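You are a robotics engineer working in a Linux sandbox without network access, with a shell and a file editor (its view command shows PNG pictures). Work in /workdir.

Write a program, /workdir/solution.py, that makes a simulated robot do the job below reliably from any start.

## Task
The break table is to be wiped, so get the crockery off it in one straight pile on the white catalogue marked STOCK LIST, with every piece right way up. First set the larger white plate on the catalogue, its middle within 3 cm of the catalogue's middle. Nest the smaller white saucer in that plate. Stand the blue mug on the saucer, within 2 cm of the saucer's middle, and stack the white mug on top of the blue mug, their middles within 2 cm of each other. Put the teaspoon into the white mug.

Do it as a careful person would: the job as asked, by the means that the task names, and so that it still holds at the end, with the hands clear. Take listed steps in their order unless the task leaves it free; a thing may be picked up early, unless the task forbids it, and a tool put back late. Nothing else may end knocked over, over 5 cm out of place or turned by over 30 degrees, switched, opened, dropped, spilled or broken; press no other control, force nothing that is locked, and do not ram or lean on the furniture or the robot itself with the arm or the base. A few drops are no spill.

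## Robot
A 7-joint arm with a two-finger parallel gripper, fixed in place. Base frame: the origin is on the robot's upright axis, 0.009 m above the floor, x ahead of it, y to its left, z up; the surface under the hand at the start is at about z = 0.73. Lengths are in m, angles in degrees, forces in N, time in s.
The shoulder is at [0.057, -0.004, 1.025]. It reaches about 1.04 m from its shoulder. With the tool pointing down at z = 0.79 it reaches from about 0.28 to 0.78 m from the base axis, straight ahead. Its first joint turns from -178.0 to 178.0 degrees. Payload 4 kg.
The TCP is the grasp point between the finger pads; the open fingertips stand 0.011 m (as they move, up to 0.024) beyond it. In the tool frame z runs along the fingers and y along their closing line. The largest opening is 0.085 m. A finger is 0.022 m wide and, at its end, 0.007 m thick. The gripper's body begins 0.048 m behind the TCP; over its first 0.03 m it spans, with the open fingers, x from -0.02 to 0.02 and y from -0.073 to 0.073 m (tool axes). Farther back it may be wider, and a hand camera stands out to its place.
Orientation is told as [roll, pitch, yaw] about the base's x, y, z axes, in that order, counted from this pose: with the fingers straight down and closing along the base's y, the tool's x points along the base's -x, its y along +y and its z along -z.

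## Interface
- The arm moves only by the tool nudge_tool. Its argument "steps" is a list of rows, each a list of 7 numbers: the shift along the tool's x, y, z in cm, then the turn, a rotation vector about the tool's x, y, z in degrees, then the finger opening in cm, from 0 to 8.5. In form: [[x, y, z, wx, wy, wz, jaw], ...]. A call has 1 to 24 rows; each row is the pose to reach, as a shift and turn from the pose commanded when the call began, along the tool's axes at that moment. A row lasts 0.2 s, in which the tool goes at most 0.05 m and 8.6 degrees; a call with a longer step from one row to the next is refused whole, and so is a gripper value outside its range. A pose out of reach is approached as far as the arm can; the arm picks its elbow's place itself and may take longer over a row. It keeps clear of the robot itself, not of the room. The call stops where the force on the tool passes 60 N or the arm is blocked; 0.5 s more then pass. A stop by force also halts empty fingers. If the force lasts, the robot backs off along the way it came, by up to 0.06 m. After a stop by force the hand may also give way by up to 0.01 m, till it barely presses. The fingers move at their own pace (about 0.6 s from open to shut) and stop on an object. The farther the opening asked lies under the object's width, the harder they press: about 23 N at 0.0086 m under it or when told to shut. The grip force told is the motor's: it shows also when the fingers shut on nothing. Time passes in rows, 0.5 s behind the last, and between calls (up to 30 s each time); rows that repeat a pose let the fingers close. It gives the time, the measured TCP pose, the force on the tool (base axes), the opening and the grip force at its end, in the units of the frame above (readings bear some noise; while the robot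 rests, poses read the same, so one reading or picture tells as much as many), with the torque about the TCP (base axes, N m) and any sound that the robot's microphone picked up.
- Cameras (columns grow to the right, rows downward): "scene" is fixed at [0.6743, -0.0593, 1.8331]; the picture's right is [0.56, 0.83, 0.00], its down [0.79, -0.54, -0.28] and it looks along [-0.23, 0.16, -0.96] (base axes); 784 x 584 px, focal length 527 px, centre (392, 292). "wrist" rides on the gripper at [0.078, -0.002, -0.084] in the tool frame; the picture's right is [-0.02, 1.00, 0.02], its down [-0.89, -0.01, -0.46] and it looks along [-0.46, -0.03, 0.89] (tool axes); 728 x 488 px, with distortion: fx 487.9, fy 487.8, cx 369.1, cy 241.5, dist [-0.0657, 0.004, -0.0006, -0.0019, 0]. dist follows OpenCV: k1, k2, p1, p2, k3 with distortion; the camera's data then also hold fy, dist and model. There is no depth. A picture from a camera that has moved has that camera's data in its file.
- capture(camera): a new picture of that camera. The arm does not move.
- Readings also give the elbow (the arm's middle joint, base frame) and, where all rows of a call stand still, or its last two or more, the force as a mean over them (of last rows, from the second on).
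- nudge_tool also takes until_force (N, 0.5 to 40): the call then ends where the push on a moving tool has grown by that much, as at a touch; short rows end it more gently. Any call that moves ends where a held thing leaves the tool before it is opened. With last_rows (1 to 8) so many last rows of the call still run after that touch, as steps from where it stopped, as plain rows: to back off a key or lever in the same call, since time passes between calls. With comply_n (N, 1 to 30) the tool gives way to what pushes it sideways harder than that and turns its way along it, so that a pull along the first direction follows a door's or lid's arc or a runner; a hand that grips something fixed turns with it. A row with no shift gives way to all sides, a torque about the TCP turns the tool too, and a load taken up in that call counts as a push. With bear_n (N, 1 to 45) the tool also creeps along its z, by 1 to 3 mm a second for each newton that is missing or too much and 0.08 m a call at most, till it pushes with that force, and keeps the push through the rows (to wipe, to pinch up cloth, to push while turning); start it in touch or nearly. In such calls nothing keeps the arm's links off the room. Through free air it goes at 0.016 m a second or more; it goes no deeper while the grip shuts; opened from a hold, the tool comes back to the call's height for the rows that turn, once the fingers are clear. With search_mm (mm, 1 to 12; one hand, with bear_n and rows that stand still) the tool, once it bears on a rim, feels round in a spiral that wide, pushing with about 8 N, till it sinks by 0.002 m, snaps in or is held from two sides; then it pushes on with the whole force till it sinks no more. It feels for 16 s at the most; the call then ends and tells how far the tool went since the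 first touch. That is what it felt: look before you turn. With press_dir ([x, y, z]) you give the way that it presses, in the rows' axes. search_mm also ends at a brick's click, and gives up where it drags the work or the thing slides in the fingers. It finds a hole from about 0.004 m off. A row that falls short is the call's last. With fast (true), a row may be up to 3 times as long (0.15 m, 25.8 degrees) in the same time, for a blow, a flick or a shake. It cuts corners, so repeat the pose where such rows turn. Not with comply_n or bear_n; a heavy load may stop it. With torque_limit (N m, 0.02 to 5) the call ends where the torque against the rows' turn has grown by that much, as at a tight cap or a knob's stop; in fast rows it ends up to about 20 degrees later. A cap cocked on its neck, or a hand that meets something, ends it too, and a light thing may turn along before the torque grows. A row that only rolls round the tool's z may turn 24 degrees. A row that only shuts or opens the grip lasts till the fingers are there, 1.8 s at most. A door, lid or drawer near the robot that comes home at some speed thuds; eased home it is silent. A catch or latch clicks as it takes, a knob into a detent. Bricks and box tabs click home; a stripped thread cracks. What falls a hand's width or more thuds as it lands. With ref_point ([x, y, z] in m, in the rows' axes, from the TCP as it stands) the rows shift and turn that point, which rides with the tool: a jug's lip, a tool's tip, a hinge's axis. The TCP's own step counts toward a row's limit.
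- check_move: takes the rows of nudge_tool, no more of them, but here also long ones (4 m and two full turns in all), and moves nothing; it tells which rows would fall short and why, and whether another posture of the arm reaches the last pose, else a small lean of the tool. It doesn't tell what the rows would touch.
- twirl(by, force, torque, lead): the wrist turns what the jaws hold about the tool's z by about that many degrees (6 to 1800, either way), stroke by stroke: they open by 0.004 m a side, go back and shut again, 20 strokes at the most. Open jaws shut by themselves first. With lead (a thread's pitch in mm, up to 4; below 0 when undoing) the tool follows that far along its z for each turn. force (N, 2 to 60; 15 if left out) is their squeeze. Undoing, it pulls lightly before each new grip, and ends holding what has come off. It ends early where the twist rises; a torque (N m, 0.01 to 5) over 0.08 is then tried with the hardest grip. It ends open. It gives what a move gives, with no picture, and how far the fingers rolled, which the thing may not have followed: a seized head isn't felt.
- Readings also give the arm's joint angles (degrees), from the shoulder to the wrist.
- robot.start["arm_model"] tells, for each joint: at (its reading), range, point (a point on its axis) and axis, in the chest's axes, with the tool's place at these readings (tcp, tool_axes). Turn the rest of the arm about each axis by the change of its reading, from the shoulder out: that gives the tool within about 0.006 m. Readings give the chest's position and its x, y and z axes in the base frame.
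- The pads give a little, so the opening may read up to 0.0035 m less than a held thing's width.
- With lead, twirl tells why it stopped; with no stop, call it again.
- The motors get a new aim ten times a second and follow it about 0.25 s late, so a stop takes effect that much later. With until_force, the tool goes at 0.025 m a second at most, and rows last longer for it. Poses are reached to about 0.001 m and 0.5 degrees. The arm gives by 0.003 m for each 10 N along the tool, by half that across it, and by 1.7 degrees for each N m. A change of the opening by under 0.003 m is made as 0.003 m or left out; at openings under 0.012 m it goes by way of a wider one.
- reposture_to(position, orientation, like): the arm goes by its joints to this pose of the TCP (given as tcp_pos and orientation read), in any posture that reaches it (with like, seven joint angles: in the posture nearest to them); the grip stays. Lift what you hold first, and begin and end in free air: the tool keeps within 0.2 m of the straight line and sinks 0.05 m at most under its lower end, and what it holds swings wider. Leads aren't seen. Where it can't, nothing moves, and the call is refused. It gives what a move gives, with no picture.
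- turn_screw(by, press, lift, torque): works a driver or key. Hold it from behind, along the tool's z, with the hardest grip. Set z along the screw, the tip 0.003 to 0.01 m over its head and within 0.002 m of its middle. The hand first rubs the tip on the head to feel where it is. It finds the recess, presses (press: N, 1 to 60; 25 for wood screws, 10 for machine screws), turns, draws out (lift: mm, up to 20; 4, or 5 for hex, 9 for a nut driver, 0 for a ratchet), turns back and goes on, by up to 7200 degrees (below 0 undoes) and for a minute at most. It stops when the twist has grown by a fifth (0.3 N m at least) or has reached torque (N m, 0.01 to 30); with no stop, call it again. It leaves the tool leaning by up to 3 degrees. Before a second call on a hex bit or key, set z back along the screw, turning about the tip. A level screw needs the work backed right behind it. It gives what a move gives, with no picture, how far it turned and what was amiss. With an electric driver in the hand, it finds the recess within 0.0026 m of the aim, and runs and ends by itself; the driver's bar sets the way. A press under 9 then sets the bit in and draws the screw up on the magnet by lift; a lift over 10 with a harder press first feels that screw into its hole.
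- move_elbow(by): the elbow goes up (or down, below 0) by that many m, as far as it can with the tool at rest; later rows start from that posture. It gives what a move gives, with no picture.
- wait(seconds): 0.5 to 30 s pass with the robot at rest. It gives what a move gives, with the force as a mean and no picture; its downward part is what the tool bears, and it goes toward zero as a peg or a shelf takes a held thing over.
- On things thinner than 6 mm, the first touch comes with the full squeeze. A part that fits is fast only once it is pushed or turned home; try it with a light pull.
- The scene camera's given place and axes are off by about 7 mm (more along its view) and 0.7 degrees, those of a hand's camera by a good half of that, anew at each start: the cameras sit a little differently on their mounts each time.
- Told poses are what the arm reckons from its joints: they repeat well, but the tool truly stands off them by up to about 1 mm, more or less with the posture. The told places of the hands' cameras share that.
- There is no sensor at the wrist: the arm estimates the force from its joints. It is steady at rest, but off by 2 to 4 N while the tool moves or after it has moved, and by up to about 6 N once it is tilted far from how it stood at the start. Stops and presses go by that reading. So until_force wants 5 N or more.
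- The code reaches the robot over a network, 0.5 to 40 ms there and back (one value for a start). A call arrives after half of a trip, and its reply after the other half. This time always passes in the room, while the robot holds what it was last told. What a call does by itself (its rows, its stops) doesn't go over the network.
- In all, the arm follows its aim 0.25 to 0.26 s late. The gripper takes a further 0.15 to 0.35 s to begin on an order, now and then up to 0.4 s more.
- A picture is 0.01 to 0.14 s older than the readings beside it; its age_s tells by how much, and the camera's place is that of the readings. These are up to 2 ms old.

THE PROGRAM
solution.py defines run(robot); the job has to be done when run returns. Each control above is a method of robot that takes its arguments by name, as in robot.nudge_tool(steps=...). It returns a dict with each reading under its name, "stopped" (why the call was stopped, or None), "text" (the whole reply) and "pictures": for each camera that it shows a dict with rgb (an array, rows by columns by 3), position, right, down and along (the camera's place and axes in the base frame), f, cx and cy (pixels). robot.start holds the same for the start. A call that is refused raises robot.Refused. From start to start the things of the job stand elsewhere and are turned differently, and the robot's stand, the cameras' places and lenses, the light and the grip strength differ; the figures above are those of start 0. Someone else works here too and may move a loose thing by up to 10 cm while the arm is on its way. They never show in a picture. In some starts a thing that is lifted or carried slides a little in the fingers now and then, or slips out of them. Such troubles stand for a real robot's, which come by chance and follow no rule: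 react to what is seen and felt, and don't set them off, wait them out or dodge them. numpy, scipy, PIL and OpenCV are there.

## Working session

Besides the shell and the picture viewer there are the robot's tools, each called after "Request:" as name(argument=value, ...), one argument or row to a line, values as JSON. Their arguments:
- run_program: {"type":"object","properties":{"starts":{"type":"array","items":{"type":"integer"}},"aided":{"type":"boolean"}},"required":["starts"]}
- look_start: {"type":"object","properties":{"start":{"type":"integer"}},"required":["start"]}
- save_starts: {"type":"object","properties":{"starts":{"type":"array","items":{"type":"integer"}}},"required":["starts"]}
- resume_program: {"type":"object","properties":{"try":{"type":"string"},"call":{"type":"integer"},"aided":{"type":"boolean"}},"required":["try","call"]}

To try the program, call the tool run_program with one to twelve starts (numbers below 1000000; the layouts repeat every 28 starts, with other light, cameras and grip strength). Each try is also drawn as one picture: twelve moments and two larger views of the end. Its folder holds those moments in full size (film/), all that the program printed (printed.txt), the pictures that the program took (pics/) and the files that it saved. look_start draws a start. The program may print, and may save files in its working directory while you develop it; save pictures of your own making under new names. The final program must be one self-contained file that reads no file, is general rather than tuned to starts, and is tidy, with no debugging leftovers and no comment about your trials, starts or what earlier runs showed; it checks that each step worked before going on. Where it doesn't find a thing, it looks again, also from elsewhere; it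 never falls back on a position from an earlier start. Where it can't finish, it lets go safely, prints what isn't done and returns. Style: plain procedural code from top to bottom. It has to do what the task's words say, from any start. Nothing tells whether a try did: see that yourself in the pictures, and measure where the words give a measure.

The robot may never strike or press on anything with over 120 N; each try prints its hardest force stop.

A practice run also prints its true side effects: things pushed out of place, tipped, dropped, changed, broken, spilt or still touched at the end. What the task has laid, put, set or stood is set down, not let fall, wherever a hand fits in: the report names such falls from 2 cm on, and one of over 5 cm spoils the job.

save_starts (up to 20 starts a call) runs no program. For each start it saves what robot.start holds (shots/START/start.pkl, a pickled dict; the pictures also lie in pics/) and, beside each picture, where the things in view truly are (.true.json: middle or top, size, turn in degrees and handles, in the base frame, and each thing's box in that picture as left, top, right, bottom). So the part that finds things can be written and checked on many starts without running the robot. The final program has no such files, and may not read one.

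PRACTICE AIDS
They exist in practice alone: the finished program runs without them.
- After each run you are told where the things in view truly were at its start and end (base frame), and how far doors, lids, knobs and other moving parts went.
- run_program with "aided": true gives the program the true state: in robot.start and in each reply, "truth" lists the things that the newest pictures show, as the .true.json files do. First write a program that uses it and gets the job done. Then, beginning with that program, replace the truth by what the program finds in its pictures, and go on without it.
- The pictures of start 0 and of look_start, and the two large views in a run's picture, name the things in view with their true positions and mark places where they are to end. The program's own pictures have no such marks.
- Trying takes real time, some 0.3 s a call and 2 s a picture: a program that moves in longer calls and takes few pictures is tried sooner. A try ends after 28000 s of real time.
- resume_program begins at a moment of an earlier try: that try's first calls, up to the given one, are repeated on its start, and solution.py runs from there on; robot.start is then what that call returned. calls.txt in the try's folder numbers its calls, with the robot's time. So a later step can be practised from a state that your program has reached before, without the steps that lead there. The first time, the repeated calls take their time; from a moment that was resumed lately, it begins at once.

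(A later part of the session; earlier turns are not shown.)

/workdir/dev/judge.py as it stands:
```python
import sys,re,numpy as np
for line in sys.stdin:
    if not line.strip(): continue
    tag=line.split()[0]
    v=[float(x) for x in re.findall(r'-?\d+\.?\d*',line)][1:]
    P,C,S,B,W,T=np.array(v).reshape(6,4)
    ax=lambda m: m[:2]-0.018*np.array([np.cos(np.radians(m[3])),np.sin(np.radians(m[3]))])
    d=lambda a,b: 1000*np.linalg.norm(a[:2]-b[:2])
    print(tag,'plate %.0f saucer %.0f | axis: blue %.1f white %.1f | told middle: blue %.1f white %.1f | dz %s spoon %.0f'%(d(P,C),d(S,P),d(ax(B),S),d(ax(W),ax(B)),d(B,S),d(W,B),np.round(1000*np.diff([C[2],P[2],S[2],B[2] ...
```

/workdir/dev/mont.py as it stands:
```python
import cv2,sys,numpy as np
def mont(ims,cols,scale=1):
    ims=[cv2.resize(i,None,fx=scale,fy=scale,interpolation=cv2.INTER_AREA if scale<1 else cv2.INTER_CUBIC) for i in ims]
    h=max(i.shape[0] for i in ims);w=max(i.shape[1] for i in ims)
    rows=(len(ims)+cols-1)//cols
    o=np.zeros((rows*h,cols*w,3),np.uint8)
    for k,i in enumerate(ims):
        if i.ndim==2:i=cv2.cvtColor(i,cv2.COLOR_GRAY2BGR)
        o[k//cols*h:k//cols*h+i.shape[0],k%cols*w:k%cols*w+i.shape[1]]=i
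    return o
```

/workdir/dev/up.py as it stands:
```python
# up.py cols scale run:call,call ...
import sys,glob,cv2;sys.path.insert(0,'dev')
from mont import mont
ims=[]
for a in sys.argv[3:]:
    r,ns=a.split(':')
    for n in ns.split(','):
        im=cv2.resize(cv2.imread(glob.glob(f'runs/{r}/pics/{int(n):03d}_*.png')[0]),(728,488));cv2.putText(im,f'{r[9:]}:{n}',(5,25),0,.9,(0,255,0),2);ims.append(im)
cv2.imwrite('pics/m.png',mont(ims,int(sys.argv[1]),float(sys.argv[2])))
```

View /workdir/pics/m.png

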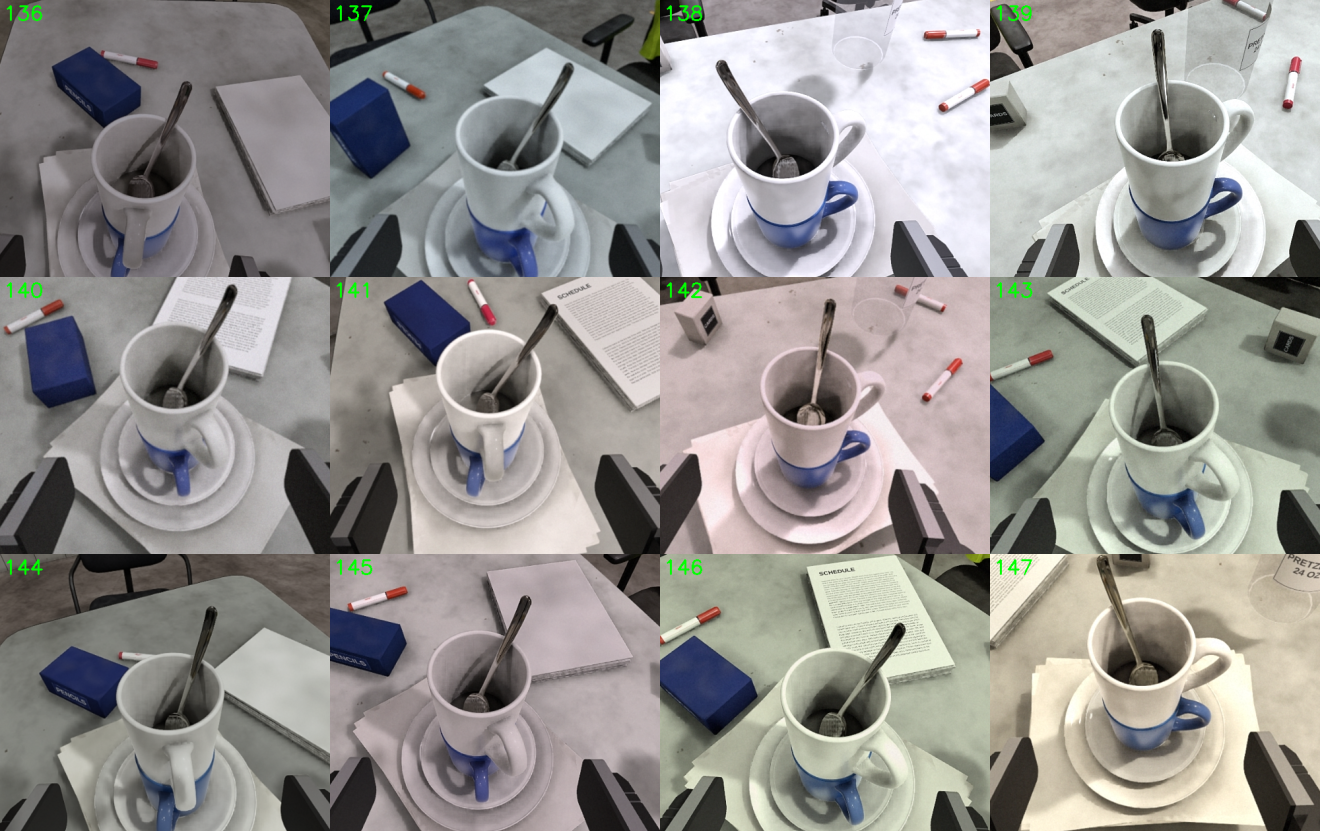

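```bash
cd /workdir && python dev/up.py 3 0.6 038_start142:135,143,147 038_start143:190,195,205
```

```text
(no output)
```

View /workdir/pics/m.png

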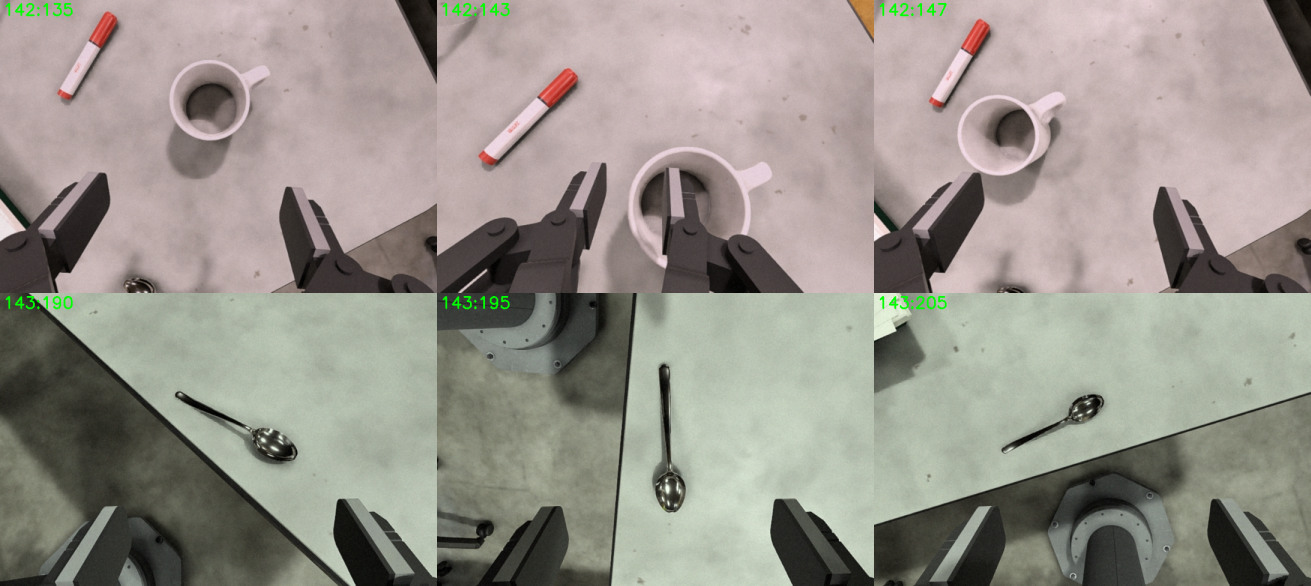

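Request:
run_program(
  starts=[148,149,150,151,152,153,154,155,156,157,158,159],
  aided=false,
)

```text
start 148: the program ran to its end; ended at 535 s after 195 calls; force stops 0; side effects: none; picture: runs/039_start148/film.png
truly, at the start (base frame, m): side plate middle [0.704, 0.009, 0.828], turned -83.0 degrees; stock catalogue middle [0.69, 0.419, 0.779], turned -75.0 degrees; saucer middle [0.443, 0.644, 0.827], turned -83.0 degrees; mug middle [0.445, 0.626, 0.772], turned -83.0 degrees; mug middle [0.706, -0.008, 0.772], turned -83.0 degrees; teaspoon middle [0.597, 0.22, 0.733], turned -9.0 degrees
truly, at the end (base frame, m): side plate middle [0.691, 0.421, 0.796], turned -20.0 degrees; stock catalogue middle [0.69, 0.419, 0.781], turned -75.0 degrees; saucer middle [0.692, 0.42, 0.802], turned -110.0 degrees; mug middle [0.692, 0.406, 0.845], turned -99.0 degrees; mug middle [0.699, 0.407, 0.934], turned -75.0 degrees; teaspoon middle [0.712, 0.434, 0.954], turned -150.0 degrees; pencil box middle [0.619, 0.703, 0.8], turned 25.0 degrees
Setback with the spoon: the spoon did not go into the mug
Done.

start 149: the program ran to its end; ended at 491 s after 173 calls; force stops 0; side effects: none; picture: runs/039_start149/film.png
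truly, at the start (base frame, m): side plate middle [0.732, -0.359, 0.835], turned -85.0 degrees; stock catalogue middle [0.734, 0.056, 0.786], turned -77.0 degrees; saucer middle [0.493, 0.293, 0.833], turned -86.0 degrees; mug middle [0.494, 0.275, 0.779], turned -85.0 degrees; mug middle [0.733, -0.376, 0.779], turned -85.0 degrees; teaspoon middle [0.549, -0.013, 0.739], turned 139.0 degrees
truly, at the end (base frame, m): side plate middle [0.733, 0.056, 0.803], turned -40.0 degrees; stock catalogue middle [0.733, 0.056, 0.787], turned -77.0 degrees; saucer middle [0.736, 0.059, 0.809], turned -131.0 degrees; mug middle [0.735, 0.045, 0.852], turned -98.0 degrees; mug middle [0.741, 0.045, 0.941], turned -80.0 degrees; teaspoon middle [0.76, 0.05, 0.965], turned 153.0 degrees
Done.

start 150: the program ran to its end; ended at 452 s after 162 calls; force stops 0; side effects: none; picture: runs/039_start150/film.png
truly, at the start (base frame, m): side plate middle [0.678, -0.089, 0.835], turned -92.0 degrees; stock catalogue middle [0.73, 0.329, 0.784], turned -84.0 degrees; saucer middle [0.516, 0.598, 0.833], turned -92.0 degrees; mug middle [0.515, 0.581, 0.777], turned -92.0 degrees; mug middle [0.677, -0.107, 0.777], turned -92.0 degrees; teaspoon middle [0.47, -0.075, 0.737], turned 92.0 degrees
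truly, at the end (base frame, m): side plate middle [0.736, 0.332, 0.802], turned -21.0 degrees; stock catalogue middle [0.73, 0.329, 0.786], turned -84.0 degrees; saucer middle [0.735, 0.334, 0.808], turned -106.0 degrees; mug middle [0.729, 0.32, 0.851], turned -110.0 degrees; mug middle [0.734, 0.319, 0.943], turned -94.0 degrees; teaspoon middle [0.758, 0.336, 0.965], turned 179.0 degrees
Done.

start 151: the program ran to its end; ended at 456 s after 176 calls; force stops 0; side effects: none; picture: runs/039_start151/film.png
truly, at the start (base frame, m): side plate middle [0.707, -0.073, 0.824], turned -86.0 degrees; stock catalogue middle [0.71, 0.34, 0.774], turned -78.0 degrees; saucer middle [0.471, 0.577, 0.822], turned -85.0 degrees; mug middle [0.472, 0.56, 0.767], turned -86.0 degrees; mug middle [0.709, -0.091, 0.767], turned -86.0 degrees; teaspoon middle [0.704, 0.084, 0.728], turned -90.0 degrees; marker box middle [0.697, 0.319, 0.745], turned -78.0 degrees
truly, at the end (base frame, m): side plate middle [0.72, 0.345, 0.791], turned -13.0 degrees; stock catalogue middle [0.71, 0.34, 0.776], turned -78.0 degrees; saucer middle [0.72, 0.345, 0.797], turned -118.0 degrees; mug middle [0.719, 0.329, 0.84], turned -108.0 degrees; mug middle [0.723, 0.329, 0.93], turned -95.0 degrees; teaspoon middle [0.736, 0.364, 0.951], turned -122.0 degrees
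Done.

start 152: the program ran to its end; ended at 534 s after 187 calls; force stops 0; side effects: none; picture: runs/039_start152/film.png
truly, at the start (base frame, m): side plate middle [0.643, -0.117, 0.859], turned -92.0 degrees; stock catalogue middle [0.691, 0.313, 0.807], turned -84.0 degrees; saucer middle [0.468, 0.586, 0.857], turned -92.0 degrees; mug middle [0.468, 0.568, 0.8], turned -92.0 degrees; mug middle [0.642, -0.135, 0.8], turned -92.0 degrees; teaspoon middle [0.473, 0.238, 0.758], turned 8.0 degrees
truly, at the end (base frame, m): side plate middle [0.698, 0.311, 0.825], turned -46.0 degrees; stock catalogue middle [0.691, 0.313, 0.808], turned -84.0 degrees; saucer middle [0.697, 0.313, 0.831], turned -125.0 degrees; mug middle [0.687, 0.302, 0.876], turned -126.0 degrees; mug middle [0.692, 0.299, 0.97], turned -107.0 degrees; teaspoon middle [0.719, 0.326, 0.994], turned -155.0 degrees
Setback with the spoon: the fingers did not get the spoon
Done.

start 153: the program ran to its end; ended at 389 s after 155 calls; force stops 0; side effects: none; picture: runs/039_start153/film.png
truly, at the start (base frame, m): side plate middle [0.712, -0.06, 0.849], turned -87.0 degrees; stock catalogue middle [0.725, 0.369, 0.798], turned -79.0 degrees; saucer middle [0.482, 0.621, 0.847], turned -87.0 degrees; mug middle [0.483, 0.602, 0.79], turned -87.0 degrees; mug middle [0.713, -0.078, 0.79], turned -87.0 degrees; teaspoon middle [0.503, 0.138, 0.749], turned -125.0 degrees
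truly, at the end (base frame, m): side plate middle [0.727, 0.371, 0.815], turned -87.0 degrees; stock catalogue middle [0.725, 0.369, 0.799], turned -79.0 degrees; saucer middle [0.725, 0.37, 0.822], turned -118.0 degrees; mug middle [0.718, 0.357, 0.866], turned -114.0 degrees; mug middle [0.725, 0.356, 0.959], turned -92.0 degrees; teaspoon middle [0.737, 0.392, 0.982], turned -121.0 degrees
Done.

start 154: the program ran to its end; ended at 489 s after 175 calls; force stops 0; side effects: none; picture: runs/039_start154/film.png
truly, at the start (base frame, m): side plate middle [0.716, -0.244, 0.848], turned -84.0 degrees; stock catalogue middle [0.704, 0.177, 0.797], turned -76.0 degrees; saucer middle [0.452, 0.41, 0.846], turned -84.0 degrees; mug middle [0.453, 0.393, 0.79], turned -84.0 degrees; mug middle [0.718, -0.262, 0.79], turned -84.0 degrees; teaspoon middle [0.593, -0.036, 0.75], turned 174.0 degrees
truly, at the end (base frame, m): side plate middle [0.706, 0.178, 0.815], turned -45.0 degrees; stock catalogue middle [0.704, 0.177, 0.799], turned -76.0 degrees; saucer middle [0.706, 0.18, 0.821], turned -107.0 degrees; mug middle [0.701, 0.166, 0.864], turned -108.0 degrees; mug middle [0.708, 0.165, 0.956], turned -87.0 degrees; teaspoon middle [0.728, 0.187, 0.978], turned -165.0 degrees
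Setback with the white mug: the white mug is no longer where it was
Done.

start 155: the program ran to its end; ended at 430 s after 167 calls; force stops 0; side effects: none; picture: runs/039_start155/film.png
truly, at the start (base frame, m): side plate middle [0.708, -0.144, 0.859], turned -90.0 degrees; stock catalogue middle [0.744, 0.283, 0.808], turned -82.0 degrees; saucer middle [0.515, 0.548, 0.858], turned -90.0 degrees; mug middle [0.515, 0.529, 0.801], turned -90.0 degrees; mug middle [0.708, -0.162, 0.801], turned -90.0 degrees; teaspoon middle [0.525, 0.199, 0.76], turned 128.0 degrees
truly, at the end (base frame, m): side plate middle [0.745, 0.287, 0.826], turned -58.0 degrees; stock catalogue middle [0.744, 0.283, 0.809], turned -82.0 degrees; saucer middle [0.744, 0.285, 0.832], turned -110.0 degrees; mug middle [0.739, 0.273, 0.876], turned -113.0 degrees; mug middle [0.742, 0.272, 0.969], turned -104.0 degrees; teaspoon middle [0.767, 0.286, 0.992], turned 170.0 degrees
Done.

start 156: the program ran to its end; ended at 528 s after 190 calls; force stops 0; side effects: none; picture: runs/039_start156/film.png
truly, at the start (base frame, m): side plate middle [0.678, -0.467, 0.869], turned -93.0 degrees; stock catalogue middle [0.737, -0.041, 0.818], turned -85.0 degrees; saucer middle [0.521, 0.236, 0.868], turned -93.0 degrees; mug middle [0.52, 0.218, 0.811], turned -93.0 degrees; mug middle [0.677, -0.486, 0.811], turned -93.0 degrees; teaspoon middle [0.547, -0.416, 0.769], turned -130.0 degrees
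truly, at the end (base frame, m): side plate middle [0.744, -0.041, 0.836], turned -42.0 degrees; stock catalogue middle [0.737, -0.041, 0.819], turned -85.0 degrees; saucer middle [0.75, -0.043, 0.842], turned -105.0 degrees; mug middle [0.746, -0.057, 0.886], turned -109.0 degrees; mug middle [0.752, -0.058, 0.98], turned -88.0 degrees; teaspoon middle [0.772, -0.032, 1.003], turned -154.0 degrees
Setback with the blue mug: the blue mug is no longer where it was
Done.

start 157: the program ran to its end; ended at 489 s after 177 calls; force stops 0; side effects: none; picture: runs/039_start157/film.png
truly, at the start (base frame, m): side plate middle [0.581, -0.482, 0.85], turned -97.0 degrees; stock catalogue middle [0.667, -0.063, 0.799], turned -89.0 degrees; saucer middle [0.47, 0.226, 0.849], turned -97.0 degrees; mug middle [0.468, 0.208, 0.792], turned -97.0 degrees; mug middle [0.579, -0.5, 0.792], turned -97.0 degrees; teaspoon middle [0.392, -0.43, 0.751], turned 113.0 degrees
truly, at the end (base frame, m): side plate middle [0.673, -0.061, 0.817], turned -63.0 degrees; stock catalogue middle [0.667, -0.063, 0.801], turned -89.0 degrees; saucer middle [0.676, -0.058, 0.823], turned -152.0 degrees; mug middle [0.673, -0.072, 0.867], turned -107.0 degrees; mug middle [0.678, -0.073, 0.96], turned -92.0 degrees; teaspoon middle [0.698, -0.069, 0.984], turned 145.0 degrees
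Done.

start 158: the program ran to its end; ended at 595 s after 203 calls; force stops 0; side effects: none; picture: runs/039_start158/film.png
truly, at the start (base frame, m): side plate middle [0.637, -0.414, 0.829], turned -89.0 degrees; stock catalogue middle [0.668, -0.005, 0.78], turned -81.0 degrees; saucer middle [0.447, 0.246, 0.827], turned -90.0 degrees; mug middle [0.447, 0.229, 0.773], turned -89.0 degrees; mug middle [0.637, -0.431, 0.773], turned -89.0 degrees; teaspoon middle [0.479, -0.083, 0.734], turned 2.0 degrees
truly, at the end (base frame, m): side plate middle [0.668, -0.002, 0.797], turned -23.0 degrees; stock catalogue middle [0.668, -0.005, 0.781], turned -82.0 degrees; saucer middle [0.67, -0.002, 0.803], turned -140.0 degrees; mug middle [0.672, -0.017, 0.845], turned -90.0 degrees; mug middle [0.676, -0.018, 0.933], turned -76.0 degrees; teaspoon middle [0.683, -0.019, 0.956], turned 114.0 degrees
Setback with the spoon: the fingers did not get the spoon
Done.

start 159: the program ran to its end; ended at 483 s after 177 calls; force stops 0; side effects: none; picture: runs/039_start159/film.png
truly, at the start (base frame, m): side plate middle [0.704, -0.278, 0.829], turned -86.0 degrees; stock catalogue middle [0.71, 0.133, 0.78], turned -78.0 degrees; saucer middle [0.474, 0.37, 0.827], turned -86.0 degrees; mug middle [0.474, 0.353, 0.773], turned -86.0 degrees; mug middle [0.705, -0.295, 0.773], turned -86.0 degrees; teaspoon middle [0.562, -0.167, 0.734], turned 156.0 degrees
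truly, at the end (base frame, m): side plate middle [0.716, 0.132, 0.797], turned -50.0 degrees; stock catalogue middle [0.71, 0.133, 0.781], turned -78.0 degrees; saucer middle [0.722, 0.138, 0.803], turned -126.0 degrees; mug middle [0.72, 0.126, 0.845], turned -94.0 degrees; mug middle [0.727, 0.126, 0.934], turned -71.0 degrees; teaspoon middle [0.742, 0.135, 0.956], turned 162.0 degrees; pencil box middle [0.692, 0.4, 0.8], turned 141.0 degrees
Done.
```

```bash
cd /workdir; python dev/judge.py <<'E'
148 0.691 0.421 0.796 -20 0.69 0.419 0.781 -75 0.692 0.42 0.802 -110 0.692 0.406 0.845 -99 0.699 0.407 0.934 -75 0.712 0.434 0.954 -150
149 0.733 0.056 0.803 -40 0.733 0.056 0.787 -77 0.736 0.059 0.809 -131 0.735 0.045 0.852 -98 0.741 0.045 0.941 -80 0.76 0.05 0.965 153
150 0.736 0.332 0.802 -21 0.73 0.329 0.786 -84 0.735 0.334 0.808 -106 0.729 0.32 0.851 -110 0.734 0.319 0.943 -94 0.758 0.336 0.965 179
151 0.72 0.345 0.791 -13 0.71 0.34 0.776 -78 0.72 0.345 0.797 -118 0.719 0.329 0.84 -108 0.723 0.329 0.93 -95 0.736 0.364 0.951 -122
152 0.698 0.311 0.825 -46 0.691 0.313 0.808 -84 0.697 0.313 0.831 -125 0.687 0.302 0.876 -126 0.692 0.299 0.97 -107 0.719 0.326 0.994 -155
153 0.727 0.371 0.815 -87 0.725 0.369 0.799 -79 0.725 0.37 0.822 -118 0.718 0.357 0.866 -114 0.725 0.356 0.959 -92 0.737 0.392 0.982 -121
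154 0.706 0.178 0.815 -45 0.704 0.177 0.799 -76 0.706 0.18 0.821 -107 0.701 0.166 0.864 -108 0.708 0.165 0.956 -87 0.728 0.187 0.978 -165
155 0.745 0.287 0.826 -58 0.744 0.283 0.809 -82 0.744 0.285 0.832 -110 0.739 0.273 0.876 -113 0.742 0.272 0.969 -104 0.767 0.286 0.992 170
156 0.744 -0.041 0.836 -42 0.737 -0.041 0.819 -85 0.75 -0.043 0.842 -105 0.746 -0.057 0.886 -109 0.752 -0.058 0.98 -88 0.772 -0.032 1.003 -154
157 0.673 -0.061 0.817 -63 0.667 -0.063 0.801 -89 0.676 -0.058 0.823 -152 0.673 -0.072 0.867 -107 0.678 -0.073 0.96 -92 0.698 -0.069 0.984 145
158 0.668 -0.002 0.797 -23 0.668 -0.005 0.781 -82 0.67 -0.002 0.803 -140 0.672 -0.017 0.845 -90 0.676 -0.018 0.933 -76 0.683 -0.019 0.956 114
159 0.716 0.132 0.797 -50 0.71 0.133 0.781 -78 0.722 0.138 0.803 -126 0.72 0.126 0.845 -94 0.727 0.126 0.934 -71 0.742 0.135 0.956 162
E
python - <<'E'
import glob,cv2,sys;sys.path.insert(0,'dev')
from mont import mont
ims=[]
for s in range(148,160):
    f=sorted(glob.glob(f'runs/039_start{s}/pics/*_wrist.png'))[-2]
    im=cv2.imread(f)[20:440,120:620].copy();cv2.putText(im,str(s),(5,30),0,1,(0,255,0),2);ims.append(im)
cv2.imwrite('pics/m2.png',mont(ims,4,0.66))
ims=[]
for f in sorted(glob.glob('runs/039_start148/pics/*_wrist.png'))[-16:-4]:
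    im=cv2.imread(f);cv2.putText(im,f[-13:-10],(5,30),0,1,(0,255,0),2);ims.append(im)
cv2.imwrite('pics/m.png',mont(ims,4,0.46))
E
sed -n 128,195p runs/039_start148/calls.txt | awk '{printf "%s:%s:%s ",$1,$2,substr($4,1,3)}'
```

```text
148 plate 2 saucer 1 | axis: blue 4.7 white 0.8 | told middle: blue 14.0 white 7.1 | dz [15.  6. 43. 89. 20.] spoon 20
149 plate 0 saucer 4 | axis: blue 4.1 white 0.4 | told middle: blue 14.0 white 6.0 | dz [16.  6. 43. 89. 24.] spoon 26
150 plate 7 saucer 2 | axis: blue 2.9 white 0.1 | told middle: blue 15.2 white 5.1 | dz [16.  6. 43. 92. 22.] spoon 23
151 plate 11 saucer 0 | axis: blue 4.7 white 0.8 | told middle: blue 16.0 white 4.0 | dz [15.  6. 43. 90. 21.] spoon 21
152 plate 7 saucer 2 | axis: blue 3.6 white 0.5 | told middle: blue 14.9 white 5.8 | dz [17.  6. 45. 94. 24.] spoon 24
153 plate 3 saucer 2 | axis: blue 3.5 white 0.6 | told middle: blue 14.8 white 7.1 | dz [16.  7. 44. 93. 23.] spoon 21
154 plate 2 saucer 2 | axis: blue 3.2 white 0.5 | told middle: blue 14.9 white 7.1 | dz [16.  6. 43. 92. 22.] spoon 21
155 plate 4 saucer 2 | axis: blue 5.0 white 0.3 | told middle: blue 13.0 white 3.2 | dz [17.  6. 44. 93. 23.] spoon 21
156 plate 7 saucer 6 | axis: blue 3.5 white 0.5 | told middle: blue 14.6 white 6.1 | dz [17.  6. 44. 94. 23.] spoon 22
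157 plate 6 saucer 4 | axis: blue 3.9 white 0.4 | told middle: blue 14.3 white 5.1 | dz [16.  6. 44. 93. 24.] spoon 24
158 plate 3 saucer 2 | axis: blue 3.6 white 1.6 | told middle: blue 15.1 white 4.1 | dz [16.  6. 42. 88. 23.] spoon 22
159 plate 6 saucer 8 | axis: blue 6.0 white 0.9 | told middle: blue 12.2 white 7.0 | dz [16.  6. 42. 89. 22.] spoon 22
128:317.7:cap 129:324.7:nud 130:332.6:rep 131:334.9:nud 132:334.9:cap 133:340.8:nud 134:353.6:rep 135:356.2:nud 136:356.3:cap 137:358.6:nud 138:362.9:nud 139:367.7:nud 140:368.4:nud 141:369.9:nud 142:373.6:nud 143:379.1:nud 144:381.3:nud 145:384.0:nud 146:386.3:nud 147:392.9:nud 148:396.2:nud 149:401.5:nud 150:406.8:nud 151:412.1:nud 152:415.8:nud 153:419.7:nud 154:421.2:nud 155:423.3:nud 156:429.0:nud 157:431.1:nud 158:431.1:cap 159:434.3:nud 160:434.3:cap 161:437.2:nud 162:437.2:cap 163:443.6:nud 164:452.0:rep 165:454.4:nud 166:454.4:cap 167:460.9:nud 168:471.7:rep 169:474.4:nud 170:474.4:cap 171:476.6:nud 172:480.9:nud 173:485.9:nud 174:486.6:nud 175:488.1:nud 176:491.8:nud 177:497.1:nud 178:499.4:nud 179:504.7:nud 180:508.0:nud 181:509.5:nud 182:512.8:nud 183:514.8:nud 184:519.8:rep 185:521.1:nud 186:521.1:cap 187:522.6:nud 188:522.6:cap 189:524.4:nud 190:529.1:rep 191:530.8:nud 192:530.8:cap 193:533.5:nud 194:533.5:cap 195:534.9:nud 
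```

View /workdir/pics/m2.png

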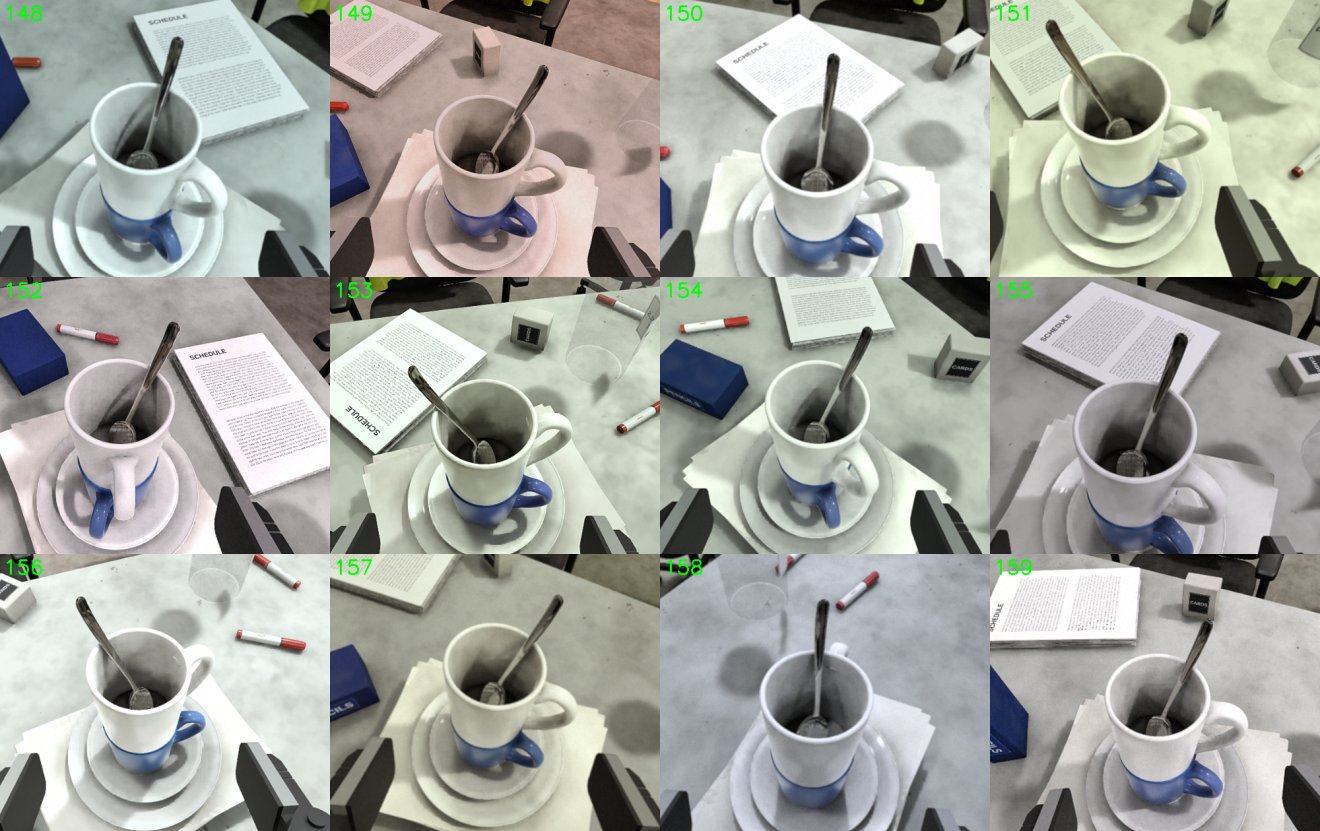

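View /workdir/pics/m.png

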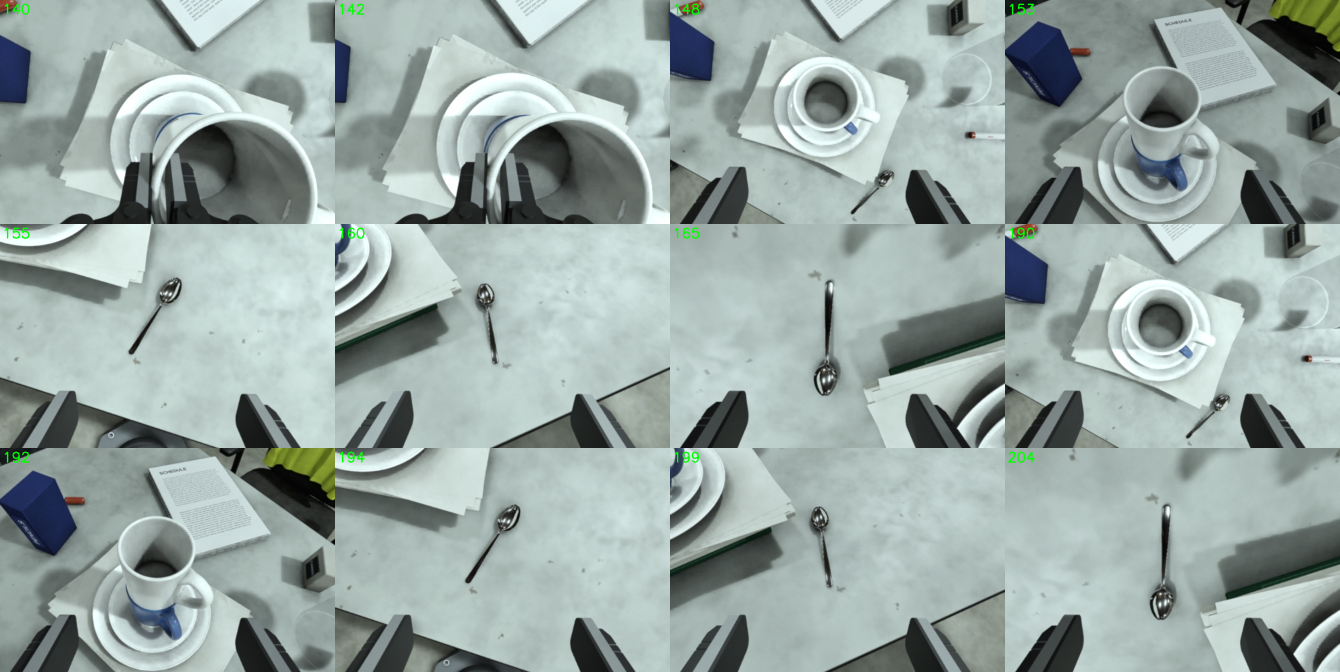

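```bash
cd /workdir && md5sum solution.py runs/038_start136/solution.py runs/039_start159/solution.py; echo; cat runs/03[89]_*/printed.txt | sort | uniq -c; echo; grep -H -v '^Done' runs/023_*/printed.txt runs/036_*/printed.txt | cut -c1-130 | uniq -c
```

```text
2e10ab7ec0ed7674b8d09554f3833962  solution.py
2e10ab7ec0ed7674b8d09554f3833962  runs/038_start136/solution.py
2e10ab7ec0ed7674b8d09554f3833962  runs/039_start159/solution.py

     24 Done.
      1 Setback with the blue mug: the blue mug is no longer where it was
      3 Setback with the spoon: the fingers did not get the spoon
      1 Setback with the spoon: the spoon did not go into the mug
      1 Setback with the white mug: the fingers met something on their way to the white mug
      3 Setback with the white mug: the white mug is no longer where it was

      1 runs/023_start100/printed.txt:Setback with the blue mug: the blue mug is no longer where it was
      1 runs/023_start101/printed.txt:Setback with the spoon: the spoon slipped out of the fingers
      1 runs/023_start103/printed.txt:Setback with the blue mug: the blue mug is no longer where it was
      2 runs/023_start104/printed.txt:Setback with the plate: the plate is no longer where it was
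      1 runs/023_start106/printed.txt:Setback with the spoon: the fingers did not get the spoon
      6 runs/023_start107/printed.txt:Setback with the spoon: the spoon is not to be seen
      1 runs/023_start107/printed.txt:Not done, not in place: spoon
      1 runs/023_start108/printed.txt:Setback with the spoon: the spoon slipped out of the fingers
      1 runs/023_start110/printed.txt:Setback with the spoon: the fingers did not get the spoon
      1 runs/023_start110/printed.txt:Setback with the spoon: the spoon slipped out of the fingers
      2 runs/036_start112/printed.txt:Setback with the white mug: the fingers met something on their way to the white mug
      1 runs/036_start116/printed.txt:Setback with the blue mug: the blue mug slipped out of the fingers
      1 runs/036_start116/printed.txt:Setback with the blue mug: the blue mug is no longer where it was
      1 runs/036_start117/printed.txt:Setback with the white mug: the white mug is no longer where it was
      1 runs/036_start119/printed.txt:Setback with the blue mug: the blue mug is no longer where it was
```

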